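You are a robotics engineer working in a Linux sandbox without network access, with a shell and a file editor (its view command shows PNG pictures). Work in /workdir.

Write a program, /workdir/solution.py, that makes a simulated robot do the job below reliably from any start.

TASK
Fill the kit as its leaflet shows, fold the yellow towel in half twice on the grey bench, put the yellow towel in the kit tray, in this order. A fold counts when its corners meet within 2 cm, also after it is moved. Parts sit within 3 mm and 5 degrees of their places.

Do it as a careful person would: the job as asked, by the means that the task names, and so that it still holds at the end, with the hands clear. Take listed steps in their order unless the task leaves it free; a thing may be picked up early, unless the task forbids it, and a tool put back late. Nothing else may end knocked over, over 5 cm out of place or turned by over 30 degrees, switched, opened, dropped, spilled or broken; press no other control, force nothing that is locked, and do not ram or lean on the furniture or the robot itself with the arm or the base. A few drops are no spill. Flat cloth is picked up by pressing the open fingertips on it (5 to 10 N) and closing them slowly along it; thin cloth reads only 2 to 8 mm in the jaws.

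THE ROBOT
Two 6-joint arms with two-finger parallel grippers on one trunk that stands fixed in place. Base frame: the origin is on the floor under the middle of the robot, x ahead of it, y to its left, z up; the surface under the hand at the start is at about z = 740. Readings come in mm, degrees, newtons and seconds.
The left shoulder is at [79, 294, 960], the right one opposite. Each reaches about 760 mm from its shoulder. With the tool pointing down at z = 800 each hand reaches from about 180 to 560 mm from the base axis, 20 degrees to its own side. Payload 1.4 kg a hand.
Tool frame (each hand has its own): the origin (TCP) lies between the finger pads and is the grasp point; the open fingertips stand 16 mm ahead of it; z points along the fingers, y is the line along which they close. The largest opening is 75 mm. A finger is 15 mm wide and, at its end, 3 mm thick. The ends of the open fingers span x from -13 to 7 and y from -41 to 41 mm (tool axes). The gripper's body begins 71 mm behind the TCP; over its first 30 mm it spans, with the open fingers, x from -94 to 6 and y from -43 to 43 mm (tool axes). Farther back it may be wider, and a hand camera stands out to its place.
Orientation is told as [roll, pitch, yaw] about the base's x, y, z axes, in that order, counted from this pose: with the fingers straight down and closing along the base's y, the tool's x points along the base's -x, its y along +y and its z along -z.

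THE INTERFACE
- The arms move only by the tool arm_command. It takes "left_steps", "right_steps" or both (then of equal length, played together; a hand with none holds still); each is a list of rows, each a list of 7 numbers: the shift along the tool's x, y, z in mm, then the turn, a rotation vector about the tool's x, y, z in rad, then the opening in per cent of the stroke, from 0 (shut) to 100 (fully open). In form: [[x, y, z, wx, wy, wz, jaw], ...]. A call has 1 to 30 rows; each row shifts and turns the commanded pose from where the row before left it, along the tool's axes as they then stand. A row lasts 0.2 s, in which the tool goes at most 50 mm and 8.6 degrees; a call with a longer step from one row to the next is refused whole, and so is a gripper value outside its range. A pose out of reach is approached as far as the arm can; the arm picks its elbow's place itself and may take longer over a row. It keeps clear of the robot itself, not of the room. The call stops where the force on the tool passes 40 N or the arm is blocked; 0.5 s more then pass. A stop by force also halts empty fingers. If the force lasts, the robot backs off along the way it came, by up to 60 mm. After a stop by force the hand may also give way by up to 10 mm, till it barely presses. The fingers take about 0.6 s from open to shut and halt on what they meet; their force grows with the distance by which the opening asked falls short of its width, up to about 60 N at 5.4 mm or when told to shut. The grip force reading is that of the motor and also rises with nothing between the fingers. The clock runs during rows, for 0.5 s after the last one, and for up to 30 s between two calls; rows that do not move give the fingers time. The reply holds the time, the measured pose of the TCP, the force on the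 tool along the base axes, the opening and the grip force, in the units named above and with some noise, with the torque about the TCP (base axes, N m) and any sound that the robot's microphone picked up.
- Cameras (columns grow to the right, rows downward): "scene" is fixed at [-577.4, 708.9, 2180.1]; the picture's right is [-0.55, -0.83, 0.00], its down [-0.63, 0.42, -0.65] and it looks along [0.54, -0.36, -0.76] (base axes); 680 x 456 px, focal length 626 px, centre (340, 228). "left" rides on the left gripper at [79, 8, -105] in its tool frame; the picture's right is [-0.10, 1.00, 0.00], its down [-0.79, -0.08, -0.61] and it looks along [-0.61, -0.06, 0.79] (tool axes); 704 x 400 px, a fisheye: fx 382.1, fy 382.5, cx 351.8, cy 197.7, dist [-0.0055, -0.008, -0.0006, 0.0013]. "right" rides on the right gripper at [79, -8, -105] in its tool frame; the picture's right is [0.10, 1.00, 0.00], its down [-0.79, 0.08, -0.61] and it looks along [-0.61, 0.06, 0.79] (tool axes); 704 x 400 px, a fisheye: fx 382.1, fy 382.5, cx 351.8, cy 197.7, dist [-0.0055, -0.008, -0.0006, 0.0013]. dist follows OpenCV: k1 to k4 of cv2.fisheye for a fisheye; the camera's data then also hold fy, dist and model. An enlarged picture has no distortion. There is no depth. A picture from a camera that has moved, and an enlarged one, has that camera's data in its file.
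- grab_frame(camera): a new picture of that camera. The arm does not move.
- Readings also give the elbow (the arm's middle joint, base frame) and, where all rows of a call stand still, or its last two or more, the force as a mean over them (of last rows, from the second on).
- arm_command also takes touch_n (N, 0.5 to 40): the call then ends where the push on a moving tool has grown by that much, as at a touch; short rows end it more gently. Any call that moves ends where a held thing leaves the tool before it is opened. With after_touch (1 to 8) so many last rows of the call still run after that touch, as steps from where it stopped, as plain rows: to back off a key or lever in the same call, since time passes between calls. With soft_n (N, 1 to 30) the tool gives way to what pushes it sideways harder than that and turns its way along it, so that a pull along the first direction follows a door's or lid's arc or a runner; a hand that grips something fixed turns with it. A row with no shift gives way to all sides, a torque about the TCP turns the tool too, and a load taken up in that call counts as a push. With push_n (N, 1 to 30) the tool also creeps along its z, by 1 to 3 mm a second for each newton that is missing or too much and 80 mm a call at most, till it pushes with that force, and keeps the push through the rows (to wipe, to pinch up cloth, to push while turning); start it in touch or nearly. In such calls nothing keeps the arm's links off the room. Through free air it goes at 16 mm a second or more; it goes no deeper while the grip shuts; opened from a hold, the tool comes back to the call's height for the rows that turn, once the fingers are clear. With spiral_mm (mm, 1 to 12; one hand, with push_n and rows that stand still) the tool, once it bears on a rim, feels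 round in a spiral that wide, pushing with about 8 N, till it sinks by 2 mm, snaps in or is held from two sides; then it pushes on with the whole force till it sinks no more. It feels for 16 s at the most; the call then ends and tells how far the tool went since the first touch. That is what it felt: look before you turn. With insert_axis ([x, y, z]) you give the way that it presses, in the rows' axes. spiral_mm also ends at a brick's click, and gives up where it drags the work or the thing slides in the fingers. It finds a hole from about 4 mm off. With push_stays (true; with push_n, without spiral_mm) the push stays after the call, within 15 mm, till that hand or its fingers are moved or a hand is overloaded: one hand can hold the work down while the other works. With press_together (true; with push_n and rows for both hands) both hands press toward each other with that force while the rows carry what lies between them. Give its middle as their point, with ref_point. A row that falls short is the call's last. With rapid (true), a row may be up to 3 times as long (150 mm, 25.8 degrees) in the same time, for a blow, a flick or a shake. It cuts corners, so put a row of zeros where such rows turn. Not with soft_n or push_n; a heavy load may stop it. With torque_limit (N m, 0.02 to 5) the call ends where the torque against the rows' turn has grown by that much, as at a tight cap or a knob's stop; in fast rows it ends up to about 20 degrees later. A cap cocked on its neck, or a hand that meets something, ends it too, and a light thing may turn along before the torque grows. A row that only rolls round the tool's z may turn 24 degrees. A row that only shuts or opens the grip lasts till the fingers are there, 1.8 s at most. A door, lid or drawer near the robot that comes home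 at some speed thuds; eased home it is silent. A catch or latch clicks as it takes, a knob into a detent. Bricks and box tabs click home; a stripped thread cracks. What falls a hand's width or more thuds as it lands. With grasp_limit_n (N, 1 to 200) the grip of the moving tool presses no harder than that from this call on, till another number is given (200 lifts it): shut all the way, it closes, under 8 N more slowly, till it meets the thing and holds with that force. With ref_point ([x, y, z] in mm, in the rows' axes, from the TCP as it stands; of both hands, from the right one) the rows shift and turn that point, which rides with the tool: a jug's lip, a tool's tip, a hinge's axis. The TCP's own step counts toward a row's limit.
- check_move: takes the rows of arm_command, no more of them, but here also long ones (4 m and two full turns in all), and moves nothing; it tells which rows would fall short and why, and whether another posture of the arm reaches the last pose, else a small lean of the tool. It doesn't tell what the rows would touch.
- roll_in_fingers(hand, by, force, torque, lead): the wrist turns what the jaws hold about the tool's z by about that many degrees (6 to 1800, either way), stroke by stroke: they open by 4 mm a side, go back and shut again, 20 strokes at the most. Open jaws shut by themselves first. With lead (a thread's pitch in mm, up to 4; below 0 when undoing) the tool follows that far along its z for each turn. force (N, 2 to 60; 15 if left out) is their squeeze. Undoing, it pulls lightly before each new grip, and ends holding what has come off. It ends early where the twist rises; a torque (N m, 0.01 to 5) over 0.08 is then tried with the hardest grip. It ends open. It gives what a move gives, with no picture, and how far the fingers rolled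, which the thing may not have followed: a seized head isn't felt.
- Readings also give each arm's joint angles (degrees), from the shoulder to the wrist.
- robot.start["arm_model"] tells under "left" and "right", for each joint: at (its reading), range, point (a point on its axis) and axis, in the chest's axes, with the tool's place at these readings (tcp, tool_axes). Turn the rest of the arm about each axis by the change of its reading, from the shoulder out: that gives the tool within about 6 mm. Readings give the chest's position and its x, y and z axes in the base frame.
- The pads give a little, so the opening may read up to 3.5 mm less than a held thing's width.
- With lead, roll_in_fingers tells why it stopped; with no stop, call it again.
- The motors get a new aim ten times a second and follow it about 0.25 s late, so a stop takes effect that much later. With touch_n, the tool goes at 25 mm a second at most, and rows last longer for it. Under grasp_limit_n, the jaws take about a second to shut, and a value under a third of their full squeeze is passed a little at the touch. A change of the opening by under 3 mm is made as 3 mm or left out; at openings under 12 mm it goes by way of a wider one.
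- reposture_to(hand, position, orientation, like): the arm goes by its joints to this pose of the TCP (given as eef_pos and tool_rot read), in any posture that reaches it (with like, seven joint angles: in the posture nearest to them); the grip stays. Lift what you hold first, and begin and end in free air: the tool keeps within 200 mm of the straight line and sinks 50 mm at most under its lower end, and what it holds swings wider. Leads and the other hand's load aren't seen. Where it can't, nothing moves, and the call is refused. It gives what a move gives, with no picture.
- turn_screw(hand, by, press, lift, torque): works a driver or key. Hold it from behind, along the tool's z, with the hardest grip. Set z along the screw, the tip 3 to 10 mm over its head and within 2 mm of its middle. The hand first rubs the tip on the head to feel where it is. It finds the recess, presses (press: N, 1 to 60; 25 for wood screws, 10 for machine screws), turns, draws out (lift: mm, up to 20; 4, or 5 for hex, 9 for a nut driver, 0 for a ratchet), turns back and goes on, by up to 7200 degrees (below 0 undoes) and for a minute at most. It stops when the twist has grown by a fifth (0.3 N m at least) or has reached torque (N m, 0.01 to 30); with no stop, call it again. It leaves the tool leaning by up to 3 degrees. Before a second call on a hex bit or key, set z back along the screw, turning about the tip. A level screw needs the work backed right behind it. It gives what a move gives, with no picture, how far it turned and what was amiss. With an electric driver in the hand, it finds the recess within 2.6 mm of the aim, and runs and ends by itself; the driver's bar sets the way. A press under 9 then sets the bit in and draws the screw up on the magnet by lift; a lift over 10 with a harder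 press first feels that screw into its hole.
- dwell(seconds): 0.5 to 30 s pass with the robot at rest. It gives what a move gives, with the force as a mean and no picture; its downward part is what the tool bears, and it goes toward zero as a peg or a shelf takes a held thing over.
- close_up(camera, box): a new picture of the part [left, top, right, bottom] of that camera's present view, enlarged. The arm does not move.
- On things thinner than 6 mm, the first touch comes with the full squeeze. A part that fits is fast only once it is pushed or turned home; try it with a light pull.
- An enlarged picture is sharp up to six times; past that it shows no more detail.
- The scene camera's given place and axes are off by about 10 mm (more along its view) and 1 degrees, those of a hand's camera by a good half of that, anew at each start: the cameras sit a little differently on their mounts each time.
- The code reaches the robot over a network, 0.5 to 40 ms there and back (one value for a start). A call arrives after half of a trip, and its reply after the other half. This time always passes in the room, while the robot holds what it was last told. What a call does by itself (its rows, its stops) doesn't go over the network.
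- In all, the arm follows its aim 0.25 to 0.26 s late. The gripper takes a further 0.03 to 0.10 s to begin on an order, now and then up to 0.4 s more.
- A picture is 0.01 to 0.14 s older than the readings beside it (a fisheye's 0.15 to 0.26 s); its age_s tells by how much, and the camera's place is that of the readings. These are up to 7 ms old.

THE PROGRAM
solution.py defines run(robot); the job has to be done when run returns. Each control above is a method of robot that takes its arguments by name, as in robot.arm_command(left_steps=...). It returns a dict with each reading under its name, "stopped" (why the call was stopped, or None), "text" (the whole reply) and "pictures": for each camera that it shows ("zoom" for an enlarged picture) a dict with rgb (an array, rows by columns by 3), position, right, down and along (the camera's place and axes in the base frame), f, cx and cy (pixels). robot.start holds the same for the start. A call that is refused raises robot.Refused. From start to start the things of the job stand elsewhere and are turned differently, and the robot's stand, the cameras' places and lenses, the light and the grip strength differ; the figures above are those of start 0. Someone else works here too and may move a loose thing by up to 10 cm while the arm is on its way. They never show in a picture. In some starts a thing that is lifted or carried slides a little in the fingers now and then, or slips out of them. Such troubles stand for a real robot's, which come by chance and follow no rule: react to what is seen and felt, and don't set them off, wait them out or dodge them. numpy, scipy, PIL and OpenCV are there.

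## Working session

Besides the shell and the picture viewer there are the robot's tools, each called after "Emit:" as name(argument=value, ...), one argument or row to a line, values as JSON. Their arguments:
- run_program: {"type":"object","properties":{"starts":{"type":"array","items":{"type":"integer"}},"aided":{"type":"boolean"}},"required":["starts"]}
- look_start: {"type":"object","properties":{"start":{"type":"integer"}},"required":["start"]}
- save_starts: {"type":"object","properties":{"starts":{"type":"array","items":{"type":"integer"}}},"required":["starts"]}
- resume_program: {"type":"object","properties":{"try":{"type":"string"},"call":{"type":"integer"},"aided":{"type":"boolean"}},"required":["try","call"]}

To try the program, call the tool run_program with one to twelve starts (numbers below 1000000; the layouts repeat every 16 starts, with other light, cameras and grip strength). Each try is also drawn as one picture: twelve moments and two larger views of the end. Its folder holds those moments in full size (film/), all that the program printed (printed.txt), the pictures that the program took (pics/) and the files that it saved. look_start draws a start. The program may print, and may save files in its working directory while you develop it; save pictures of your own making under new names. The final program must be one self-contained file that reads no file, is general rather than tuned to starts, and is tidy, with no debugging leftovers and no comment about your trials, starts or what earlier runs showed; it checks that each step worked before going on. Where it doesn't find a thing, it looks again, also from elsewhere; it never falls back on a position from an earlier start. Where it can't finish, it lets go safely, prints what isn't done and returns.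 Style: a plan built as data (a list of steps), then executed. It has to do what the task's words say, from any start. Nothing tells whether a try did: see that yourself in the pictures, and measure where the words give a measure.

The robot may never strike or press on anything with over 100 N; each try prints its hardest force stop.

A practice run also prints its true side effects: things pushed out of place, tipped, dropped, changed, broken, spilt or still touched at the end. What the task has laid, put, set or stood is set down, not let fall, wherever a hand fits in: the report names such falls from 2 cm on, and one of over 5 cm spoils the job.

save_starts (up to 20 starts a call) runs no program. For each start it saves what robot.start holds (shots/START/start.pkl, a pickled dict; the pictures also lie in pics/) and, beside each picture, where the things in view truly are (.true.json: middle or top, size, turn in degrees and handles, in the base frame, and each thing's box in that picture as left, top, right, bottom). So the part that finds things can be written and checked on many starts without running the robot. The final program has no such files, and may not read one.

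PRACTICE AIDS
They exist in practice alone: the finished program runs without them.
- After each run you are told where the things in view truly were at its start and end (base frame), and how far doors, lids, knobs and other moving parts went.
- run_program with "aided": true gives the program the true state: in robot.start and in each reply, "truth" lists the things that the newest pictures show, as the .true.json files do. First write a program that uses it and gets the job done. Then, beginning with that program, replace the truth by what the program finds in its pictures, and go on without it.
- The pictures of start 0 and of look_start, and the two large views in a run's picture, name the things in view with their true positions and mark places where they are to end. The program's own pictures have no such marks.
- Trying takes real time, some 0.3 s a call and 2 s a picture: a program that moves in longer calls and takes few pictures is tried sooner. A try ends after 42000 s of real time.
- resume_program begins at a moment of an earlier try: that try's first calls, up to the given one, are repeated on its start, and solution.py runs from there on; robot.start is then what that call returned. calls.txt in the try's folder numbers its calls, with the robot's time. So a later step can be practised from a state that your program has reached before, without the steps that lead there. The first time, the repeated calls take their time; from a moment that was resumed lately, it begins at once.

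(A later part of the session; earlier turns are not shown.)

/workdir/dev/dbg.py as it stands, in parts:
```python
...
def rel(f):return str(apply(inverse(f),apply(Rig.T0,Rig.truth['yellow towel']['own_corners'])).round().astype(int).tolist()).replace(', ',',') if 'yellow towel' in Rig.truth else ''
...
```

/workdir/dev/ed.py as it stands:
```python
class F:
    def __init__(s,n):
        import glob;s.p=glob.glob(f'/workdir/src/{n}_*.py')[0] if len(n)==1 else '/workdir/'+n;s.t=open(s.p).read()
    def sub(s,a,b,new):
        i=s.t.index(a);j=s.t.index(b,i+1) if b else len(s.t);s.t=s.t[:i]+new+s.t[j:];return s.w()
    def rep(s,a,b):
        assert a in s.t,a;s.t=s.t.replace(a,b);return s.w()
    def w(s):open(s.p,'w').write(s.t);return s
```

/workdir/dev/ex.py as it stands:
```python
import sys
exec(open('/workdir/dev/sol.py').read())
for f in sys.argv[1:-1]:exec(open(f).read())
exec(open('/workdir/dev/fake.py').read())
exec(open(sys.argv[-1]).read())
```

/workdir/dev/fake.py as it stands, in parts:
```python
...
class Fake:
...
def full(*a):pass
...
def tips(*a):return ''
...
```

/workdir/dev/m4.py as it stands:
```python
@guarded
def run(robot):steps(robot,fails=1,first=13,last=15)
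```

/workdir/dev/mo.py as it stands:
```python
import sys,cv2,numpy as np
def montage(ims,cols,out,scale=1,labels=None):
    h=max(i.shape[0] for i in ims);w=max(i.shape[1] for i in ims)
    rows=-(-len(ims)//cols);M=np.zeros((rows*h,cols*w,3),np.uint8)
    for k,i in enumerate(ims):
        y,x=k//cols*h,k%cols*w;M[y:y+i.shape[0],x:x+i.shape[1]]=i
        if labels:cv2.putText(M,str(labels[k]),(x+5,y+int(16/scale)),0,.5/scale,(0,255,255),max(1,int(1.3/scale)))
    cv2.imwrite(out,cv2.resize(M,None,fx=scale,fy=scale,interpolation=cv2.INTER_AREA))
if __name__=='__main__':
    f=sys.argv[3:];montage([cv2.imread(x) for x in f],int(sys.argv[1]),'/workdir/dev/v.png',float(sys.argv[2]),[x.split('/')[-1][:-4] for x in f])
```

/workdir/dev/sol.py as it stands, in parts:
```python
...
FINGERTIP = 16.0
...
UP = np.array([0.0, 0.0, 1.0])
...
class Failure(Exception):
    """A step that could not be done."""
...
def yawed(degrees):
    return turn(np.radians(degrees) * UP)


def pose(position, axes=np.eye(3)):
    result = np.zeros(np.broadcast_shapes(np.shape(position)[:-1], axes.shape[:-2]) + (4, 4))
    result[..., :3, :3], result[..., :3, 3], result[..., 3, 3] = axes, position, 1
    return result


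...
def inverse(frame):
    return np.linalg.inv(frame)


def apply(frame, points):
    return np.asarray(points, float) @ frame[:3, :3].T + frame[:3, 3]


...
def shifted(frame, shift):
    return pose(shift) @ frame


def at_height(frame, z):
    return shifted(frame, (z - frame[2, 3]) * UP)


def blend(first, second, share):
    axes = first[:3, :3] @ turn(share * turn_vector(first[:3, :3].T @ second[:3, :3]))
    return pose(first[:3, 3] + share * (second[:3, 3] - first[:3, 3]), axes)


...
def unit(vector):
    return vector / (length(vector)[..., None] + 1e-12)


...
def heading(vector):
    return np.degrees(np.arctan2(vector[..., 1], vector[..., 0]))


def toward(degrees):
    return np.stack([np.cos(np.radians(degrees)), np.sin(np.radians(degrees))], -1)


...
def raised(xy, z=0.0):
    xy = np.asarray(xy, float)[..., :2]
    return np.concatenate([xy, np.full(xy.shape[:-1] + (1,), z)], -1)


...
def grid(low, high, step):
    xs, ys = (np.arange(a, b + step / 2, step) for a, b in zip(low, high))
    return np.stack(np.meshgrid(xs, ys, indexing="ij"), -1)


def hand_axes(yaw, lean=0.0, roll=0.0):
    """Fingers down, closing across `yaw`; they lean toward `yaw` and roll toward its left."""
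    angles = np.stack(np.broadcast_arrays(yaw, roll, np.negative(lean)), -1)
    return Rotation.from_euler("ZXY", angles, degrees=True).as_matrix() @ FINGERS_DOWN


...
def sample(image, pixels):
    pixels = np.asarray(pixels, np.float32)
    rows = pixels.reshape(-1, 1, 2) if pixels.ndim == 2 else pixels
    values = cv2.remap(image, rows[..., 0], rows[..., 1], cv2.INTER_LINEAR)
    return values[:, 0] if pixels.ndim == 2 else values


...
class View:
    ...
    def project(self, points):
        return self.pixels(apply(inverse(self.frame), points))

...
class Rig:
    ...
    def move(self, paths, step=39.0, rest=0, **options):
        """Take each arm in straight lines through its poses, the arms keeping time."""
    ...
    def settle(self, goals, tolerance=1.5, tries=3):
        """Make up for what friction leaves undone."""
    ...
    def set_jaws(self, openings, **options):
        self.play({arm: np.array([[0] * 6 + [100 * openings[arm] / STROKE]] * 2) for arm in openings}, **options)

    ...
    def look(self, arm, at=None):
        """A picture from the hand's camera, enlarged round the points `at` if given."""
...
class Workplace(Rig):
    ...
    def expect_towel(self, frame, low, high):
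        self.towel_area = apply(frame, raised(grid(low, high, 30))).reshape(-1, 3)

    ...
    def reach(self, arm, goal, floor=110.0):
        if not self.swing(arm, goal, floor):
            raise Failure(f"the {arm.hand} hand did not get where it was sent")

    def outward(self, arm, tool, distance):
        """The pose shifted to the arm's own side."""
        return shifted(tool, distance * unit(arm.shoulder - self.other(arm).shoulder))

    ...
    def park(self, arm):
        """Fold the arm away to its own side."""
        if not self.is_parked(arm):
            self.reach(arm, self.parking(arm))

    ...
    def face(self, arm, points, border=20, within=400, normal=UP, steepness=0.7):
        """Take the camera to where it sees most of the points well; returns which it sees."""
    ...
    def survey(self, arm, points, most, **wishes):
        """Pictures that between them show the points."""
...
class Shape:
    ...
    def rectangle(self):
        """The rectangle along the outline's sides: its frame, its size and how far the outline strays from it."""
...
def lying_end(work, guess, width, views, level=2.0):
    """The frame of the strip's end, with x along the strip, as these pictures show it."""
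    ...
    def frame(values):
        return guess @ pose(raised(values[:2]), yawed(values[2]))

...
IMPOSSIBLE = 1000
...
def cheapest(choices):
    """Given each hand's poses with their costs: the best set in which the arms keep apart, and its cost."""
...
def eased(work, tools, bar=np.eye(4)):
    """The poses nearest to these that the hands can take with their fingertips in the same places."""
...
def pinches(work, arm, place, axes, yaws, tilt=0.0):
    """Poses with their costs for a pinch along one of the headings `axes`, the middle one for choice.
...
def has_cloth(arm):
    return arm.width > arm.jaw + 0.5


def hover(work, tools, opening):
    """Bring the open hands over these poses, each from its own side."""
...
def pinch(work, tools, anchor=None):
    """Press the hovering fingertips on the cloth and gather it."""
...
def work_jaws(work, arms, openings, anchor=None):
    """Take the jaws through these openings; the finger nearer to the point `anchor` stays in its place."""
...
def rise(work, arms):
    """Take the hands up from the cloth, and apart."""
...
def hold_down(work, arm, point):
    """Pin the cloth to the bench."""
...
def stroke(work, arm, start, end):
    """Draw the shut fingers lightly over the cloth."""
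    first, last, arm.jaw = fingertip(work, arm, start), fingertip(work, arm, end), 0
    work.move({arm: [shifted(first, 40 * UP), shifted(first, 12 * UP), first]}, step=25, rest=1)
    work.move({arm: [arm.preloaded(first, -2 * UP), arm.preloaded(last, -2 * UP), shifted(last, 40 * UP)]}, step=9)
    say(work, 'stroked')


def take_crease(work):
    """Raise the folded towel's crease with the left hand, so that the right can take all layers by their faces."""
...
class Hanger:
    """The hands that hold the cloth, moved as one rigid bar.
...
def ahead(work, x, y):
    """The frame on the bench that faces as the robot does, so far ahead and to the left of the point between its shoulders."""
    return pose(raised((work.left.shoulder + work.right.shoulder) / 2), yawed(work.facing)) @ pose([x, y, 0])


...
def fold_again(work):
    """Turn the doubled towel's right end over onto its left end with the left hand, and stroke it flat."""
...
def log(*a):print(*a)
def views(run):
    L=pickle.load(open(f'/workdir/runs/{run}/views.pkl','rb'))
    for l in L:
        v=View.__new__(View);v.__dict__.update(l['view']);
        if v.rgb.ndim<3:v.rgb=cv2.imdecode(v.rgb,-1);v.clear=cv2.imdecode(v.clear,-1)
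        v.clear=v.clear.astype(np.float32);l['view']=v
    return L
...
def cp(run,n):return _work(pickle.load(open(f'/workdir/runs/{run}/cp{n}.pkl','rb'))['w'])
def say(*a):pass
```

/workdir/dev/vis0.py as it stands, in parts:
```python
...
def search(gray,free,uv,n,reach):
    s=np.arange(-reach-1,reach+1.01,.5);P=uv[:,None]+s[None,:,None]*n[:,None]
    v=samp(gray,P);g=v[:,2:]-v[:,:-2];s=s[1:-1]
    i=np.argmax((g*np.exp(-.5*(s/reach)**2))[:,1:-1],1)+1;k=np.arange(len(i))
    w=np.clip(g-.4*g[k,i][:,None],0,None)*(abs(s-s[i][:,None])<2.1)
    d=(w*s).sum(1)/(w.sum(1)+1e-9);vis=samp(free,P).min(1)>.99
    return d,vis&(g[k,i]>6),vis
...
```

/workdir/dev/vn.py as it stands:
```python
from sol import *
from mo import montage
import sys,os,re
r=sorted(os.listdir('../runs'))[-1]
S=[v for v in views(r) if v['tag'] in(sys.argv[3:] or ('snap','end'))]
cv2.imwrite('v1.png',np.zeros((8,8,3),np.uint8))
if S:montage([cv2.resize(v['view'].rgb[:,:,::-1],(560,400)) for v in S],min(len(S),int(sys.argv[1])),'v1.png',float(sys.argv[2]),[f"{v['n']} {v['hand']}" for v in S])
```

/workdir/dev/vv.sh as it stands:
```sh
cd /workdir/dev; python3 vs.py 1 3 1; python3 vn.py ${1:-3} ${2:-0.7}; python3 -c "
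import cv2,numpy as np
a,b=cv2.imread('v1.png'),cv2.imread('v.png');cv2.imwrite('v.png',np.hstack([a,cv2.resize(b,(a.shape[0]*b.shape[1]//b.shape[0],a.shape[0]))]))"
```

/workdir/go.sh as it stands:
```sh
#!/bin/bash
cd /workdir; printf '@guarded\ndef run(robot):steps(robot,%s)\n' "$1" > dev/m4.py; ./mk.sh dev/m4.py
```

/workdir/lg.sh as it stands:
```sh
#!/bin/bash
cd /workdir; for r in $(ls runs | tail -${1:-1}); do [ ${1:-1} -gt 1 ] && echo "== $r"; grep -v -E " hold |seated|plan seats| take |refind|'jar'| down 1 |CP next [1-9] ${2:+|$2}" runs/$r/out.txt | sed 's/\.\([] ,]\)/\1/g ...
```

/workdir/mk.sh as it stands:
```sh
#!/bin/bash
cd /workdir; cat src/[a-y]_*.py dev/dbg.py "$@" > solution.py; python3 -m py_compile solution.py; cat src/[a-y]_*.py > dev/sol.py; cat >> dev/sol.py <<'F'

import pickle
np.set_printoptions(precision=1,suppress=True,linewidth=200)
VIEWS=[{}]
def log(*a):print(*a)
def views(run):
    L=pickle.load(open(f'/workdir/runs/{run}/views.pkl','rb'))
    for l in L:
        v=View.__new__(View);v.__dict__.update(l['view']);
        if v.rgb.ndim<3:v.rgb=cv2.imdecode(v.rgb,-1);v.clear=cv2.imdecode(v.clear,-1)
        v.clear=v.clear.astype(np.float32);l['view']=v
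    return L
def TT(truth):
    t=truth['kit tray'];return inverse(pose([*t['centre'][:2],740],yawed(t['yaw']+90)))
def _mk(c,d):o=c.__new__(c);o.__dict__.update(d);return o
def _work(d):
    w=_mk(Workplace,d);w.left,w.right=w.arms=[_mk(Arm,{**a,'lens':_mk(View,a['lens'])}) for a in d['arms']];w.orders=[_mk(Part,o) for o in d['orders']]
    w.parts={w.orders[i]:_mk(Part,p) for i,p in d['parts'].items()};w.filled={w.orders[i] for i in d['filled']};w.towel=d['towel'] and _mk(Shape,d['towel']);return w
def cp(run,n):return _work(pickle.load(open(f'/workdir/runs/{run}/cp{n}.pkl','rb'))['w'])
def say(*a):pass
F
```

```bash
cd /workdir/dev; cat > e1.py <<'E'
from ed import F
F('i').sub('def centre_crease','def check_fold','''def fold_again(work):
    """Hold the doubled towel's left end down, draw its right end over onto it, and stroke it flat."""
    (left, right), (frame, (width, depth), _) = work.arms, work.towel.rectangle()
    end, yaw, line = frame @ pose([0, depth / 2, 0], yawed(-90)), heading(frame[:3, 0]), 15
    guess = end @ pose([depth, 0, 0], yawed(180))
    tools, cost = cheapest({right: pinches(work, right, apply(guess, [16, -line, 0]), yaw + 90, yaw, 3)})
    if cost >= IMPOSSIBLE:
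        raise Failure("the towel's right end cannot be reached")
    hover(work, eased(work, {right: shifted(tools[right], (46 - depth) * end[:3, 0] + 20 * UP)}), 60)
    work.tag = 'snap'
    end = lying_end(work, end, width, [work.look(right)])
    log(rel(end))
    work.move({right: [shifted(tools[right], 75 * UP)]}, rest=2)
    hem = lying_end(work, guess, width, [work.look(right)])
    log(rel(hem))
    hold_down(work, left, apply(end, [12, line - 28, 0]))
    pinch(work, {right: hem @ inverse(guess) @ tools[right]}, frame[:3, 3])
    log(tips(work, hem), rel(hem))
    taken = right.tool @ pose(FINGERTIP * UP)
    x, y, _ = apply(inverse(hem), taken[:3, 3])
    turned = end @ pose([x - OVERLAP, -y, 0], hand_axes(90, 8, 14))
    arc = [at_height(blend(taken, turned, share), z) @ pose(-FINGERTIP * UP)
           for share, z in ((0.02, 30), (0.15, 72), (0.35, 92), (0.55, 92), (0.75, 62), (0.9, 26), (1, 14))]
    work.move({right: [eased(work, {right: tool})[right] for tool in arc]}, 15, 2)
    work.settle({right: right.aim})
    say(work, 'over')
    log(tips(work, end), rel(end))
    full(work, left, right)
    if not has_cloth(right):
        raise Failure("the towel slipped from the fingers")
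    work.expect_towel(end, [-30, -width / 2 - 30], [200, width / 2 + 30])
    work.towel_size = np.array([width, depth / 2])
    work_jaws(work, [right], [12, 20, 20], end[:3, 3])
    work.move({right: [shifted(right.tool, 12 * end[:3, 0] + 45 * UP)]}, step=10)
    log(tips(work, end), rel(end))
    pin = apply(end, [depth / 2 - 36, line, 0])
    hold_down(work, right, pin)
    work.move({left: [left.tool, shifted(left.tool, 50 * UP - 25 * end[:3, 0])]}, step=12)
    log(tips(work, end), rel(end))
    full(work, left)
    for goal in apply(end, [[-20, line, 0], [-15, 20 - width / 2, 0], [-15, width / 2 - 14, 0]]):
        stroke(work, left, pin + 45 * unit(goal - pin), goal)
        log(rel(end))
    rise(work, work.arms)


''').rep('''# The cloth that the loop of the second fold's crease takes up.
CREASE_LOOP = 14.0''','''# The upper half of the second fold is laid so far beyond the lower one, since it creeps back when the towel is moved.
OVERLAP = 4.0''')
E
python3 e1.py; cd ..; ./go.sh 'fails=1,first=13,last=15'; cd dev; cat t1.py
```

```text
w=cp('095_start0',375);w.robot=Fake(w);say=lambda *a:0
fold2(w)
```

```bash
cd /workdir/dev; cat > t1.py <<'E'
w=cp('095_start0',375);w.robot=Fake(w);say=lambda *a:0;log=say
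fold_again(w)
E
python3 ex.py t1.py
```

```text
30 apart 282 | [-263  574  201] j[88  0 -2] sl 14 rm 10 | [-261 -566  205] j[88 -3 -2] sl 14 rm 10
30 apart 389 | [-263  574  201] j[88  0 -2] sl 14 rm 10 | [ 95  17 125] j[ 67 -26 -41] sl 14 rm 10
8 apart 251 | [-263  574  201] j[88  0 -2] sl 14 rm 10 | [ 12 160 101] j[ 63 -30 -48] sl 6 rm 4
3 apart 252 | [-263  574  201] j[88  0 -2] sl 14 rm 10 | [ 12 159  69] j[ 57 -30 -48] sl 11 rm 9Traceback (most recent call last):
  File "/workdir/dev/ex.py", line 5, in <module>
    exec(open(sys.argv[-1]).read())
    ~~~~^^^^^^^^^^^^^^^^^^^^^^^^^^^
  File "<string>", line 2, in <module>
  File "<string>", line 2157, in fold_again
  File "<string>", line 484, in look
  File "<string>", line 427, in call
AttributeError: 'Fake' object has no attribute 'grab_frame'
```

```bash
cd /workdir/dev; echo 'Rig.look=lambda *a,**k:None' >> fake.py; python3 ex.py t1.py | tail -n +5 | cut -c1-120
```

```text
10 apart 288 | [-263  574  201] j[88  0 -2] sl 14 rm 10 | [  14 -132   74] j[ 76   2 -20] sl 25 rm 10
17 apart 325 | [-17 236  71] j[ 53 -38  -4] sl 14 rm 10 | [  14 -132   74] j[ 76   2 -20] sl 25 rm 10
3 apart 279 | [-17 177  31] j[ 38 -37   7] sl 51 rm 10 | [  14 -132   74] j[ 76   2 -20] sl 25 rm 10
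4 apart 281 | [-18 177   1] j[ 33 -37   7] sl 51 rm 3 | [  14 -132   74] j[ 76   2 -20] sl 25 rm 10
8 apart 287 | [-20 179  -3] j[ 33 -36   6] sl 52 rm -2 | [  14 -132   74] j[ 76   2 -20] sl 25 rm 10
5 apart 270 | [-20 179  -3] j[ 33 -36   6] sl 52 rm -2 | [  11 -130    8] j[ 65   2 -21] sl 29 rm 10
2 apart 268 | [-20 179  -3] j[ 33 -36   6] sl 52 rm -2 | [  11 -130   -3] j[ 64   2 -21] sl 37 rm 6
7 apart 268 | [-20 179  -3] j[ 33 -36   6] sl 52 rm -2 | [  11 -130   -3] j[ 64   2 -21] sl 38 rm 6
3 apart 268 | [-20 179  -3] j[ 33 -36   6] sl 52 rm -2 | [  11 -130   -3] j[ 64   2 -21] sl 38 rm 6
16 apart 268 | [-20 179  -3] j[ 33 -36   6] sl 52 rm -2 | [  11 -130   -3] j[ 64   2 -21] sl 38 rm 6
30 apart -5 | [-20 179  -3] j[ 33 -36   6] sl 52 rm -2 | [  8 166  12] j[ 45 -13 -47] sl 11 rm 6
3 apart -13 | [-20 179  -3] j[ 33 -36   6] sl 52 rm -2 | [  8 176   8] j[ 42 -15 -47] sl 22 rm 10
3 apart -10 | [-20 179  -3] j[ 33 -36   6] sl 52 rm -2 | [ 13 176  15] j[ 43 -15 -47] sl 21 rm 10
2 apart -10 | [-20 179  -3] j[ 33 -36   6] sl 52 rm -2 | [  9 178  13] j[ 43 -15 -47] sl 22 rm 10
2 apart -8 | [-20 179  -3] j[ 33 -36   6] sl 52 rm -2 | [ 13 176  16] j[ 43 -15 -47] sl 21 rm 10
3 apart -3 | [-20 179  -3] j[ 33 -36   6] sl 52 rm -2 | [ 14 168  20] j[ 40 -15 -46] sl 24 rm 10
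5 apart 8 | [-20 179  -3] j[ 33 -36   6] sl 52 rm -2 | [ 14 153  66] j[ 45 -14 -45] sl 27 rm 10
10 apart 37 | [-20 179  -3] j[ 33 -36   6] sl 52 rm -2 | [13 -4 70] j[ 37  28 -34] sl 27 rm 10
3 apart 110 | [-20 179  -3] j[ 33 -36   6] sl 52 rm -2 | [14 59 33] j[ 32  25 -41] sl 51 rm 10
4 apart 106 | [-20 179  -3] j[ 33 -36   6] sl 52 rm -2 | [11 57  0] j[ 27  25 -41] sl 52 rm 2
12 apart 106 | [-20 179  -3] j[ 33 -36   6] sl 52 rm -2 | [11 57  0] j[ 27  25 -41] sl 52 rm 2
8 apart 104 | [-18 205  50] j[ 45 -36   2] sl 52 rm -2 | [11 57  0] j[ 27  25 -41] sl 52 rm 2
9 apart 26 | [ 10 102   1] j[ 31 -34  18] sl 52 rm 2 | [11 57  0] j[ 27  25 -41] sl 52 rm 2
20 apart 29 | [ 16 210  49] j[ 48 -37   1] sl 51 rm -2 | [11 57  0] j[ 27  25 -41] sl 52 rm 2
9 apart 25 | [-10  98   1] j[ 27 -34  20] sl 51 rm 2 | [11 57  0] j[ 27  25 -41] sl 52 rm 2
22 apart 29 | [-56 205  48] j[ 38 -37   2] sl 51 rm -2 | [11 57  0] j[ 27  25 -41] sl 52 rm 2
10 apart 25 | [ 24 100   0] j[ 33 -34  18] sl 51 rm 2 | [11 57  0] j[ 27  25 -41] sl 52 rm 2
21 apart 25 | [ 64 205  49] j[ 56 -37   2] sl 46 rm 2 | [11 57  0] j[ 27  25 -41] sl 52 rm 2
5 apart 143 | [ 66 206  54] j[ 56 -37   2] sl 45 rm 10 | [15 59  6] j[ 27  25 -42] sl 52 rm -2
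7 apart 143 | [ 68 207 119] j[ 67 -38   3] sl 35 rm 10 | [17 59 71] j[ 36  25 -42] sl 50 rm 10
3 apart 184 | [ 68 268 168] j[ 86 -39  -7] sl 16 rm 10 | [ 16  -3 122] j[ 45  28 -35] sl 52 rm 10
```

Emit:
resume_program(
  try="095_start0",
  call=375,
  aided=true,
)

```text
start 0: the program ran to its end; ended at 903 s after 43 calls; force stops 0; side effects: none; picture: runs/110_start0/film.png
truly, at the start (base frame, mm): red plum stamp middle [372.0, -189.0, 760.0], turned 6.0 degrees; blue wave stamp middle [398.0, -303.0, 760.0], turned 167.0 degrees; green pine stamp middle [606.0, -168.0, 760.0], turned 37.0 degrees; purple iris stamp middle [316.0, -292.0, 760.0], turned 147.0 degrees; red ink jar middle [464.0, -340.0, 760.0], turned 137.0 degrees; blue ink jar middle [444.0, -231.0, 760.0], turned 59.0 degrees; green ink jar middle [509.0, -223.0, 760.0], turned 87.0 degrees; yellow towel middle [476.0, 320.0, 761.0], its own corners [[503.0, 335.0, 741.0], [512.0, 238.0, 748.0], [498.0, 262.0, 789.0], [377.0, 364.0, 741.0]], 28% lying open; grey bench top [585.0, 180.0, 740.0], turned 90.0 degrees; kit tray top [499.0, -5.0, 745.0], turned 90.0 degrees; kit tray middle [445.0, -5.0, 753.0], turned -90.0 degrees
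truly, at the end (base frame, mm): red plum stamp middle [316.0, -224.0, 765.0], turned -91.0 degrees; blue wave stamp middle [315.0, -276.0, 765.0], turned -91.0 degrees; green pine stamp middle [314.0, -328.0, 765.0], turned -91.0 degrees; purple iris stamp middle [312.0, -380.0, 765.0], turned -91.0 degrees; red ink jar middle [367.0, -239.0, 765.0], turned -121.0 degrees; blue ink jar middle [366.0, -303.0, 765.0], turned 56.0 degrees; green ink jar middle [363.0, -367.0, 765.0], turned 115.0 degrees; yellow towel middle [445.0, 103.0, 744.0], its own corners [[512.0, 192.0, 743.0], [518.0, 188.0, 741.0], [510.0, 183.0, 748.0], [508.0, 190.0, 744.0]], 27% lying open; grey bench top [585.0, 180.0, 740.0], turned 90.0 degrees; kit tray top [504.0, -306.0, 745.0], turned 89.0 degrees; kit leaflet middle [786.0, 47.0, 873.0], turned -83.0 degrees; kit tray middle [450.0, -305.0, 753.0], turned -91.0 degrees
```

```bash
cd /workdir; ./lg.sh 1 "left the tool" 220; cd dev; python3 vn.py 3 0.6
```

```text
380: lying end [0.4 1.4 1.6] 4061 0.25 0.00 [-77.7 186.7 0]
380: [[-1,73,3],[-1,78,1],[337,69,1],[327,67,4]]
382: lying end [0.8 -4.2 -0.8] 4125 0.36 0.00 [80.4 -146.7 0]
382: [[339,-66,3],[339,-71,1],[1,-76,1],[11,-73,4]]
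391: shut 0.0, 3 4.4, 1 [[73,190,3],[79,189,1],[70,-114,4],[66,-117,12]]
391: [[322, 21, 3], [51, -12, 1]] [[337,-66,3],[336,-72,1],[33,-67,4],[30,-63,12]]
394: over 0.0, 3 4.3, 15 [[72,193,3],[78,192,1],[65,128,34],[55,121,40]]
394: [[13, -14, 3], [46, 11, 15]] [[-2,72,3],[-1,78,1],[63,63,34],[70,53,40]]
398: [[13, -14, 3], [67, 12, 59]] [[-4,72,3],[-1,78,1],[50,74,26],[45,71,32]]
403: [[-13, -13, 52], [135, 10, 3]] [[-2,72,3],[1,79,1],[52,73,26],[47,71,32]]
406: stroked 0.0, 45 0.0, 3 [75,192,1] [[-6,4,2],[-11,1,5],[-7,-9,6]] SPREAD 14
406: [[-5,69,3],[-1,75,1],[8,68,7],[-2,64,6]]
408: stroked 0.0, 44 0.0, 3 [73,193,1] [[-6,3,2],[-11,0,4],[-14,-9,6]] SPREAD 18
408: [[-5,67,3],[-2,73,1],[7,59,7],[-2,62,5]]
410: stroked 0.0, 46 0.0, 3 [73,193,1] [[-6,4,2],[-10,2,4],[-8,-5,7]] SPREAD 12
410: [[-6,67,3],[-2,73,1],[3,65,8],[-4,63,5]]
412: risen 0.0, 105 0.0, 72 [73,193,1] [[-6,4,2],[-10,2,3],[-8,-5,7]] SPREAD 12
414: CP next 14 fold_again t 890.4 174
417: shape 0.26 [-2 108] 3 [156 169] 5 [3, 3, 4, 3] [73,193,1] [[-6,4,2],[-10,2,3],[-8,-5,7]] SPREAD 12
418: CP next 15 check_fold t 903.1 183
418: real time 183
```

View /workdir/dev/v1.png

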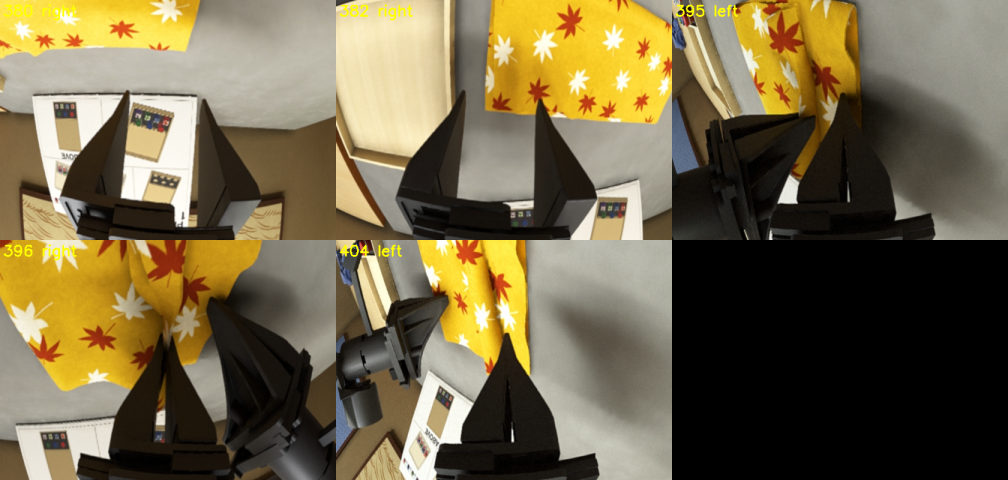

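```bash
cd /workdir/dev; cat > e1.py <<'E'
from ed import F
F('i').rep("shifted(tools[right], (46 - depth) * end[:3, 0] + 20 * UP)","shifted(tools[right], end[:3, :3] @ [60 - depth, -35, 20])").rep("[x - OVERLAP, -y, 0]","[x - OVERLAP, 4 - y, 0]").rep("    full(work, left, right)\n","").rep("    full(work, left)\n","")
E
python3 e1.py; cd ..; ./go.sh 'fails=1,first=13,last=18'
```

```text
(no output)
```

Emit:
resume_program(
  try="100_start0",
  call=377,
  aided=true,
)

```text
start 0: the program ran to its end; ended at 919 s after 44 calls; force stops 0; side effects: none; picture: runs/111_start0/film.png
truly, at the start (base frame, mm): red plum stamp middle [372.0, -189.0, 760.0], turned 6.0 degrees; blue wave stamp middle [398.0, -303.0, 760.0], turned 167.0 degrees; green pine stamp middle [606.0, -168.0, 760.0], turned 37.0 degrees; purple iris stamp middle [316.0, -292.0, 760.0], turned 147.0 degrees; red ink jar middle [464.0, -340.0, 760.0], turned 137.0 degrees; blue ink jar middle [444.0, -231.0, 760.0], turned 59.0 degrees; green ink jar middle [509.0, -223.0, 760.0], turned 87.0 degrees; yellow towel middle [476.0, 320.0, 761.0], its own corners [[503.0, 335.0, 741.0], [512.0, 238.0, 748.0], [498.0, 262.0, 789.0], [377.0, 364.0, 741.0]], 28% lying open; grey bench top [585.0, 180.0, 740.0], turned 90.0 degrees; kit tray top [499.0, -5.0, 745.0], turned 90.0 degrees; kit tray middle [445.0, -5.0, 753.0], turned -90.0 degrees
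truly, at the end (base frame, mm): red plum stamp middle [316.0, -224.0, 765.0], turned -91.0 degrees; blue wave stamp middle [315.0, -276.0, 765.0], turned -91.0 degrees; green pine stamp middle [314.0, -328.0, 765.0], turned -91.0 degrees; purple iris stamp middle [312.0, -380.0, 765.0], turned -91.0 degrees; red ink jar middle [367.0, -239.0, 765.0], turned -121.0 degrees; blue ink jar middle [366.0, -303.0, 765.0], turned 56.0 degrees; green ink jar middle [363.0, -367.0, 765.0], turned 115.0 degrees; yellow towel middle [441.0, 215.0, 745.0], its own corners [[500.0, 298.0, 743.0], [505.0, 298.0, 741.0], [530.0, 278.0, 744.0], [507.0, 300.0, 751.0]], 27% lying open; grey bench top [585.0, 180.0, 740.0], turned 90.0 degrees; kit tray top [504.0, -306.0, 745.0], turned 89.0 degrees; kit tray middle [450.0, -305.0, 753.0], turned -91.0 degrees; kit leaflet middle [786.0, 47.0, 873.0], turned -83.0 degrees
```

```bash
cd /workdir; ./lg.sh 1 "left the tool" 220
```

```text
383: lying end [-2.1 7.6 1] 3112 0.44 0.01 [-84.1 291.5 0]
383: [[4,64,3],[0,68,1],[337,64,1],[338,52,3]]
385: lying end [0.5 0.2 -1.6] 4099 0.36 0.00 [66.3 -42.9 0]
385: [[334,-63,3],[338,-67,1],[1,-77,1],[0,-65,3]]
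394: shut 0.0, 3 3.5, 2 [[58,290,3],[62,294,1],[49,8,17],[48,7,21]]
394: [[316, 15, 3], [57, -10, 2]] [[333,-63,3],[337,-67,1],[51,-59,17],[50,-58,21]]
398: over 0.0, 3 3.4, 15 [[56,296,3],[60,300,1],[37,230,56],[34,228,56]]
398: [[19, -15, 3], [53, 15, 15]] [[-1,62,3],[-5,67,1],[64,42,56],[66,39,56]]
400: [[18, -15, 3], [70, 13, 61]] [[-2,62,3],[-5,67,1],[25,64,26],[11,59,27]]
405: [[-2, -13, 51], [128, 8, 2]] [[-3,62,3],[-5,67,1],[23,63,26],[10,58,26]]
407: stroked 0.0, 41 0.0, 2 [61,301,1] [[-5,0,2],[-6,1,11],[9,-13,12]] SPREAD 22
407: [[-6,63,3],[-6,68,1],[7,76,13],[-7,62,12]]
409: stroked 0.0, 43 0.0, 2 [60,301,1] [[-5,0,3],[16,-18,6],[1,1,9]] SPREAD 28
409: [[-6,62,4],[-6,67,1],[12,82,7],[-7,68,10]]
411: stroked 0.0, 42 0.0, 2 [60,303,1] [[-5,0,2],[25,-20,4],[2,2,10]] SPREAD 36
411: [[-8,62,3],[-8,67,1],[13,91,5],[-10,69,11]]
413: risen 0.0, 94 0.0, 70 [60,303,1] [[-5,0,2],[25,-20,3],[2,2,10]] SPREAD 36
415: CP next 14 fold_again t 902.8 194
420: shape 0.27 [-7 218] 2 [165 167] 14 [15, 7, 8, 4] [60,303,1] [[-5,0,2],[25,-20,3],[2,2,10]] SPREAD 36
420: FAIL check the second fold the towel's corners do not meet
421: CP next 10 check_fold t 919.2 204
421: real time 204
```

```bash
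cd /workdir/dev; cat vs.py vn.py; cat > vz.py <<'E'
import sys,os
exec(open('/workdir/dev/sol.py').read())
runs=sorted(os.listdir('/workdir/runs'))
R=runs[-int(sys.argv[1]):] if sys.argv[1].isdigit() and len(sys.argv[1])<3 else [r for r in runs if re.search(sys.argv[1],r)]
out=[]
for r in R:
    L=[l for l in views(r) if 'shape' in l]
    for l in ([l for l in L if str(l['n']) in sys.argv[2].split(',')] if len(sys.argv)>2 else L[-1:]):
        c=(l['shape'].min(0)+l['shape'].max(0))/2;h=np.ptp(l['shape'],axis=0).max()/2+20
        cells=raised(np.stack(np.meshgrid(c[0]+np.linspace(h,-h,440),c[1]+np.linspace(h,-h,440),indexing='ij'),-1),5)
        im=sample(l['view'].rgb,l['view'].project(cells))[...,::-1].copy();cv2.putText(im,f"{r[:3]} {l['n']}",(3,14),0,.5,(255,0,0));out.append(im)
cv2.imwrite('v.png',np.hstack(out))
E
python3 vz.py 2
```

```text
from sol import *
from mo import montage
import sys,os,re
R=sorted(os.listdir('../runs'));a=sys.argv[1];ims=[];lab=[]
for r in (R[-int(a):] if a.isdigit() else [x for x in R if re.search(a,x)]):
  G=[]
  for v in views(r):
    if v['tag']!='towel':continue
    G.append(v)
    if 'shape' not in v:continue
    P=v['shape'];c=(P.max(0)+P.min(0))/2;h=max(np.ptp(P,axis=0).max()/2+25,110);k=2*h/400
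    cells=raised(c+h-k*np.stack(np.mgrid[:400,:400],-1));im=np.zeros((400,400,3),np.uint8)
    for g in G[::-1]:
      col,seen=g['view'].colours(cells);im[seen]=col[seen][:,::-1]
    px=lambda p:tuple(((c+h-p[:2])/k)[::-1].round().astype(int).tolist())
    for p in P[::2]:cv2.circle(im,px(p),0,(255,0,0),-1)
    if 'yellow towel' in v['truth']:
      T=v['T0']
      for i,p in enumerate(apply(T,v['truth']['yellow towel']['own_corners'])):cv2.circle(im,px(p),4,(255,0,255),1);cv2.putText(im,str(i),px(p),0,.5,(0,0,0),1)
    ims.append(im);lab.append(f"{r[:3]} {v['n']} x{len(G)} {c.round()}");G=[]
s=eval('slice(%s)'%sys.argv[4]) if len(sys.argv)>4 else slice(None)
montage(ims[s],min(len(ims[s]),int(sys.argv[2])),'v.png',float(sys.argv[3]),lab[s])
from sol import *
from mo import montage
import sys,os,re
r=sorted(os.listdir('../runs'))[-1]
S=[v for v in views(r) if v['tag'] in(sys.argv[3:] or ('snap','end'))]
cv2.imwrite('v1.png',np.zeros((8,8,3),np.uint8))
if S:montage([cv2.resize(v['view'].rgb[:,:,::-1],(560,400)) for v in S],min(len(S),int(sys.argv[1])),'v1.png',float(sys.argv[2]),[f"{v['n']} {v['hand']}" for v in S])
```

View /workdir/dev/v.png

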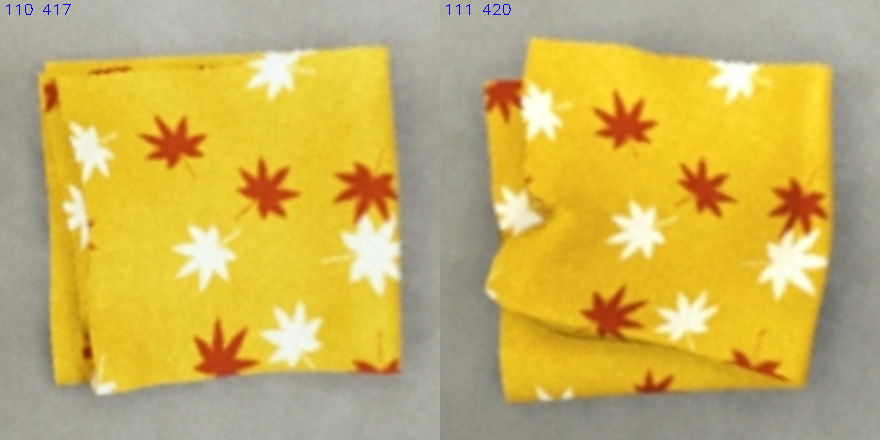

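```bash
cd /workdir; rm -rf src_pull; cp -r src src_pull; cd dev; cat > e1.py <<'E'
from ed import F
F('h').sub('def take_crease','class Hanger','''def take_edge(work, edge, slew, bitten, lifted, taken, layers):
    """Bite a crease with the left hand and lift it, so that the right can take all layers of an edge by their faces.

    The three places are given in the edge's frame, whose x points into the cloth; the bite goes at the angle `slew` to that.
    """
    (left, right), axis, inward = work.arms, heading(edge[:3, 0]), edge[:3, 0]
    tools, cost = cheapest({left: pinches(work, left, apply(edge, lifted), axis + slew, axis + slew + np.array([-90, 90]), 2),
                            right: pinches(work, right, apply(edge, taken), axis, axis - 90, 50)})
    log('crease', cost, [(a.hand, round(heading(-t[:3, 0])), round(-t[2, 0] * 57)) for a, t in tools.items()])
    if cost >= IMPOSSIBLE:
        raise Failure("the folded towel cannot be reached")
    way = raised(toward(axis + slew))
    bite = {left: shifted(tools[left], edge[:3, :3] @ np.subtract(bitten, lifted) - 30 * way)}
    hover(work, bite, 64)
    pinch(work, bite, apply(edge, bitten) + 100 * way)
    log(tips(work, edge), rel(edge))
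    work.move({left: [tools[left]]}, step=8)
    say(work, 'raised')
    right.jaw = 56
    work.reach(right, shifted(tools[right], 50 * UP - 70 * inward), 80)
    work.move({right: [shifted(tools[right], 3 * UP - 45 * inward)]}, step=10, rest=1)
    full(work, right)
    work.move({right: [shifted(tools[right], 2 * UP)]}, step=8, rest=1)
    full(work, right)
    work.set_jaws({right: layers - 1.5})
    say(work, 'taken')
    log(tips(work, edge), rel(edge))
    work.set_jaws({left: 30})
    work.move({left: [shifted(left.tool, 60 * UP), work.outward(left, shifted(left.tool, 90 * UP), 100)]}, step=15)
    say(work, 'alone')
    log(tips(work, edge), rel(edge))
    full(work, right)
    if right.width < 0.9 * layers:
        raise Failure("the fingers did not catch all layers")


''')
F('i').sub('def fold_again','def check_fold','''def fold_again(work):
    """Hold the doubled towel's left end down and draw its right end over onto it."""
    (left, right), (frame, (width, depth), _) = work.arms, work.towel.rectangle()
    ends = [frame @ pose([0, side * depth / 2, 0], yawed(-90 * side)) for side in (1, -1)]
    work.park(left)
    work.tag = 'ends'
    end, hem = (lying_end(work, guess, width, work.survey(right, apply(guess, raised(grid([-30, -100], [30, 100], 20))).reshape(-1, 3), 1))
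                for guess in ends)
    log(rel(end))
    log(rel(hem))
    corner = hem @ pose([0, width / 2, 0])
    take_edge(work, corner, -90, [16, -40, 0], [18, -54, 55], [40, -97, 24], 2)
    pin = apply(end, [10, -34, 0])
    hold_down(work, left, pin)
    taken = right.tool @ pose(FINGERTIP * UP)
    turned = end @ pose([34 - OVERLAP, 15, 0], hand_axes(90, 8, 12))
    arc = [at_height(blend(taken, turned, share), z) @ pose(-FINGERTIP * UP)
           for share, z in ((0.03, 50), (0.15, 85), (0.35, 105), (0.55, 105), (0.75, 72), (0.9, 30), (1, 14))]
    work.move({right: [eased(work, {right: tool})[right] for tool in arc]}, 15, 2)
    work.settle({right: right.aim})
    say(work, 'over')
    log(tips(work, end), rel(end))
    full(work, left, right)
    if not has_cloth(right):
        raise Failure("the towel slipped from the fingers")
    work.expect_towel(end, [-30, -width / 2 - 30], [200, width / 2 + 30])
    work.towel_size = np.array([width, depth / 2])
    work.move({left: [left.tool, shifted(left.tool, 8 * UP), shifted(left.tool, 60 * UP - 100 * end[:3, 0])]}, step=12)
    work_jaws(work, [right], [12, 24, 36, 48, 48], frame[:3, 3])
    rise(work, work.arms)
    log(rel(end))


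''').rep('''    size, hanger = work.towel.rectangle()[1], take_crease(work)
''','''    frame, size, _ = work.towel.rectangle()
    take_edge(work, frame @ pose([0, -size[1] / 2, 0], yawed(90)), 0, [50, 50, 0], [42, 50, 45], [42, -2, 33], 4)
    work.park(work.left)
    hanger = Hanger(work, [work.right], heading(frame[:3, 1]))
''')
E
python3 e1.py; cd ..; ./go.sh 'fails=1,first=13,last=15'; cd dev; sed -i "s/095_start0',375/100_start0',377/;s/;log=say//" t1.py; python3 ex.py t1.py | cut -c1-120 | grep -v '^ *$'
```

```text
30 apart 204 | [-157  541  208] j[ 88   7 -19] sl 14 rm 10 | [-258 -568  210] j[89 -3 -2] sl 13 rm 10
10 apart 584 | [-262  574  205] j[88 -1 -2] sl 14 rm 10 | [-258 -568  210] j[89 -3 -2] sl 13 rm 10
crease 37.366744193358876 [('left', -90, 20), ('right', 0, 0)]
30 apart 324 | [-81 -26  83] j[ 53 -15 -45] sl 14 rm 10 | [-258 -568  210] j[89 -3 -2] sl 13 rm 10
3 apart 335 | [-82 -26  53] j[ 47 -15 -44] sl 52 rm 10 | [-258 -568  210] j[89 -3 -2] sl 13 rm 10
4 apart 339 | [-82 -25  10] j[ 39 -15 -44] sl 57 rm 10 | [-258 -568  210] j[89 -3 -2] sl 13 rm 10
2 apart 345 | [-82 -25  -1] j[ 38 -15 -44] sl 63 rm 6 | [-258 -568  210] j[89 -3 -2] sl 13 rm 10
10 apart 346 | [-82 -25  -1] j[ 38 -15 -44] sl 64 rm 6 | [-258 -568  210] j[89 -3 -2] sl 13 rm 10
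4 apart 346 | [-82 -25  -1] j[ 38 -15 -44] sl 64 rm 6 | [-258 -568  210] j[89 -3 -2] sl 13 rm 10
17 apart 346 | [-82 -25  -1] j[ 38 -15 -44] sl 64 rm 6 | [-258 -568  210] j[89 -3 -2] sl 13 rm 10
11 apart 346 | [-33 -25  62] j[ 54 -16 -49] sl 48 rm 6 | [-258 -568  210] j[89 -3 -2] sl 13 rm 10
22 apart 29 | [-33 -25  62] j[ 54 -16 -49] sl 48 rm 10 | [  9 -70  73] j[ 46  48 -17] sl 13 rm 10
7 apart 32 | [-33 -25  62] j[ 54 -16 -49] sl 48 rm 10 | [  8 -46  24] j[ 35  48 -22] sl 40 rm 10
7 apart 26 | [-33 -25  62] j[ 54 -16 -49] sl 48 rm 10 | [ 9  0 24] j[ 30  46 -30] sl 41 rm 10
2 apart 26 | [-33 -25  62] j[ 54 -16 -49] sl 48 rm 10 | [ 9  0 24] j[ 30  46 -30] sl 42 rm 10
2 apart 26 | [-33 -25  62] j[ 54 -16 -49] sl 48 rm 10 | [ 9  0 24] j[ 30  46 -30] sl 42 rm 10
12 apart 20 | [-35  77 153] j[ 67 -19 -60] sl 35 rm 10 | [ 9  0 24] j[ 30  46 -30] sl 42 rm 10
20 apart 115 | [-50 341  72] j[ 66 -37 -24] sl 34 rm 10 | [ 9  0 24] j[ 30  46 -30] sl 42 rm 10
3 apart 268 | [-50 279  32] j[ 49 -38 -13] sl 44 rm 10 | [ 9  0 24] j[ 30  46 -30] sl 42 rm 10
4 apart 268 | [-51 279   2] j[ 43 -38 -13] sl 50 rm 4 | [ 9  0 24] j[ 30  46 -30] sl 42 rm 10
6 apart 272 | [-53 282  -4] j[ 43 -37 -14] sl 51 rm -2 | [ 9  0 24] j[ 30  46 -30] sl 42 rm 10
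28 apart 21 | [-53 282  -4] j[ 43 -37 -14] sl 51 rm -2 | [ -1 260   8] j[ 23 -16 -50] sl 11 rm 2
3 apart 21 | [-53 282  -4] j[ 43 -37 -14] sl 51 rm -2 | [  4 261  17] j[ 25 -16 -50] sl 19 rm 8
2 apart 19 | [-53 282  -4] j[ 43 -37 -14] sl 51 rm -2 | [ -1 262  14] j[ 24 -16 -50] sl 20 rm 8
2 apart 22 | [-53 282  -4] j[ 43 -37 -14] sl 51 rm -2 | [  4 261  15] j[ 24 -16 -50] sl 20 rm 9
13 apart 20 | [-54 383  55] j[ 70 -35 -31] sl 31 rm -2 | [  4 261  15] j[ 24 -16 -50] sl 20 rm 9
5 apart 86 | [-54 383  55] j[ 70 -35 -31] sl 31 rm 10 | [ -4 283  24] j[ 33 -17 -51] sl 6 rm 4
1 apart 86 | [-55 385  54] j[ 71 -35 -31] sl 31 rm 10 | [ -5 283  21] j[ 33 -17 -52] sl 6 rm 4
6 apart 87 | [-54 386 117] j[ 82 -35 -31] sl 20 rm 10 | [ -6 285  87] j[ 43 -17 -52] sl 0 rm -2
3 apart 128 | [-54 447 166] j[ 94 -38 -43] sl 8 rm 6 | [ -5 224 140] j[ 32 -14 -49] sl 16 rm 10
```

Emit:
resume_program(
  try="095_start0",
  call=375,
  aided=true,
)

```text
start 0: the program ran to its end; ended at 827 s after 7 calls; force stops 0; side effects: none; picture: runs/112_start0/film.png
truly, at the start (base frame, mm): red plum stamp middle [372.0, -189.0, 760.0], turned 6.0 degrees; blue wave stamp middle [398.0, -303.0, 760.0], turned 167.0 degrees; green pine stamp middle [606.0, -168.0, 760.0], turned 37.0 degrees; purple iris stamp middle [316.0, -292.0, 760.0], turned 147.0 degrees; red ink jar middle [464.0, -340.0, 760.0], turned 137.0 degrees; blue ink jar middle [444.0, -231.0, 760.0], turned 59.0 degrees; green ink jar middle [509.0, -223.0, 760.0], turned 87.0 degrees; yellow towel middle [476.0, 320.0, 761.0], its own corners [[503.0, 335.0, 741.0], [512.0, 238.0, 748.0], [498.0, 262.0, 789.0], [377.0, 364.0, 741.0]], 28% lying open; grey bench top [585.0, 180.0, 740.0], turned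 90.0 degrees; kit tray top [499.0, -5.0, 745.0], turned 90.0 degrees; kit tray middle [445.0, -5.0, 753.0], turned -90.0 degrees
truly, at the end (base frame, mm): red plum stamp middle [316.0, -224.0, 765.0], turned -91.0 degrees; blue wave stamp middle [315.0, -276.0, 765.0], turned -91.0 degrees; green pine stamp middle [314.0, -328.0, 765.0], turned -91.0 degrees; purple iris stamp middle [312.0, -380.0, 765.0], turned -91.0 degrees; red ink jar middle [367.0, -239.0, 765.0], turned -121.0 degrees; blue ink jar middle [366.0, -303.0, 765.0], turned 56.0 degrees; green ink jar middle [363.0, -367.0, 765.0], turned 115.0 degrees; yellow towel middle [448.0, 18.0, 743.0], its own corners [[518.0, 187.0, 743.0], [523.0, 187.0, 741.0], [524.0, -151.0, 741.0], [521.0, -141.0, 744.0]], 52% lying open; grey bench top [585.0, 180.0, 740.0], turned 90.0 degrees; kit tray top [504.0, -306.0, 745.0], turned 89.0 degrees; kit tray middle [450.0, -305.0, 753.0], turned -91.0 degrees; kit leaflet middle [786.0, 47.0, 873.0], turned -83.0 degrees
```

```bash
cd /workdir; ./lg.sh 1 "left the tool" 220; cd dev; sed -i 's/python3 vs.py 1 3 1/python3 vz.py 1/' vv.sh; ./vv.sh 3 0.6
```

```text
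379: lying end [-0.9 0.5 -0] 7378 0.27 0.00 [-78.6 190.2 0]
381: lying end [0.1 -2.7 -1.3] 7421 0.27 0.00 [79 -148.2 0]
381: [[-2,74,3],[-2,79,1],[336,80,1],[326,77,4]]
381: [[340,-64,3],[340,-69,1],[2,-77,1],[12,-74,4]]
381: crease 1070.36 ['left', -92, 26, 'right', -1, 0]
381: FAIL fold the towel again the folded towel cannot be reached
382: CP next 12 fold_again t 827.4 14
382: real time 14Traceback (most recent call last):
  File "/workdir/dev/vz.py", line 12, in <module>
    cv2.imwrite('v.png',np.hstack(out))
                        ~~~~~~~~~^^^^^
    return _nx.concatenate(arrs, 1, dtype=dtype, casting=casting)
           ~~~~~~~~~~~~~~~^^^^^^^^^^^^^^^^^^^^^^^^^^^^^^^^^^^^^^^
ValueError: need at least one array to concatenate
```

View /workdir/dev/v.png

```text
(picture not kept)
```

```bash
cd /workdir/dev; cat > e1.py <<'E'
from ed import F
F('i').sub('    ends = [frame @ pose','    pin = apply(end','''    work.park(left)
    hem = find_end(work, right, frame @ pose([0, -depth / 2, 0], yawed(90)), width)
    take_edge(work, hem @ pose([0, width / 2, 0]), -90, [16, -40, 0], [18, -54, 55], [40, -97, 24], 2)
    draw = max(apply(inverse(ahead(work, 0, -140)), hem[:3, 3])[1], 10) * -hem[:3, 0]
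    work.move({right: [at_height(shifted(right.tool, share * draw), 56) for share in (0.3, 1)]}, step=10)
    end = find_end(work, left, shifted(hem @ pose([depth, 0, 0], yawed(180)), draw), width)
''').rep('def fold_again','''def find_end(work, arm, guess, width):
    """Look at one end of the strip from above."""
    work.tag = 'ends'
    area = apply(guess, raised(grid([-30, -100], [30, 100], 20))).reshape(-1, 3)
    work.face(arm, area)
    end = lying_end(work, guess, width, [work.look(arm)])
    log(rel(end))
    return end


def fold_again''')
E
python3 e1.py; cd ..; ./go.sh 'fails=1,first=13,last=15'
```

```text
(no output)
```

Emit:
resume_program(
  try="100_start0",
  call=377,
  aided=true,
)

```text
start 0: the program ran to its end; ended at 929 s after 47 calls; force stops 0; side effects: none; picture: runs/113_start0/film.png
truly, at the start (base frame, mm): red plum stamp middle [372.0, -189.0, 760.0], turned 6.0 degrees; blue wave stamp middle [398.0, -303.0, 760.0], turned 167.0 degrees; green pine stamp middle [606.0, -168.0, 760.0], turned 37.0 degrees; purple iris stamp middle [316.0, -292.0, 760.0], turned 147.0 degrees; red ink jar middle [464.0, -340.0, 760.0], turned 137.0 degrees; blue ink jar middle [444.0, -231.0, 760.0], turned 59.0 degrees; green ink jar middle [509.0, -223.0, 760.0], turned 87.0 degrees; yellow towel middle [476.0, 320.0, 761.0], its own corners [[503.0, 335.0, 741.0], [512.0, 238.0, 748.0], [498.0, 262.0, 789.0], [377.0, 364.0, 741.0]], 28% lying open; grey bench top [585.0, 180.0, 740.0], turned 90.0 degrees; kit tray top [499.0, -5.0, 745.0], turned 90.0 degrees; kit tray middle [445.0, -5.0, 753.0], turned -90.0 degrees
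truly, at the end (base frame, mm): red plum stamp middle [316.0, -224.0, 765.0], turned -91.0 degrees; blue wave stamp middle [315.0, -276.0, 765.0], turned -91.0 degrees; green pine stamp middle [314.0, -328.0, 765.0], turned -91.0 degrees; purple iris stamp middle [312.0, -380.0, 765.0], turned -91.0 degrees; red ink jar middle [367.0, -239.0, 765.0], turned -121.0 degrees; blue ink jar middle [366.0, -303.0, 765.0], turned 56.0 degrees; green ink jar middle [363.0, -367.0, 765.0], turned 115.0 degrees; yellow towel middle [413.0, 94.0, 750.0], its own corners [[473.0, 179.0, 743.0], [477.0, 186.0, 741.0], [476.0, 200.0, 756.0], [450.0, 50.0, 743.0]], 25% lying open; grey bench top [585.0, 180.0, 740.0], turned 90.0 degrees; kit tray top [504.0, -306.0, 745.0], turned 89.0 degrees; kit tray middle [450.0, -305.0, 753.0], turned -91.0 degrees; kit leaflet middle [786.0, 47.0, 873.0], turned -83.0 degrees
```

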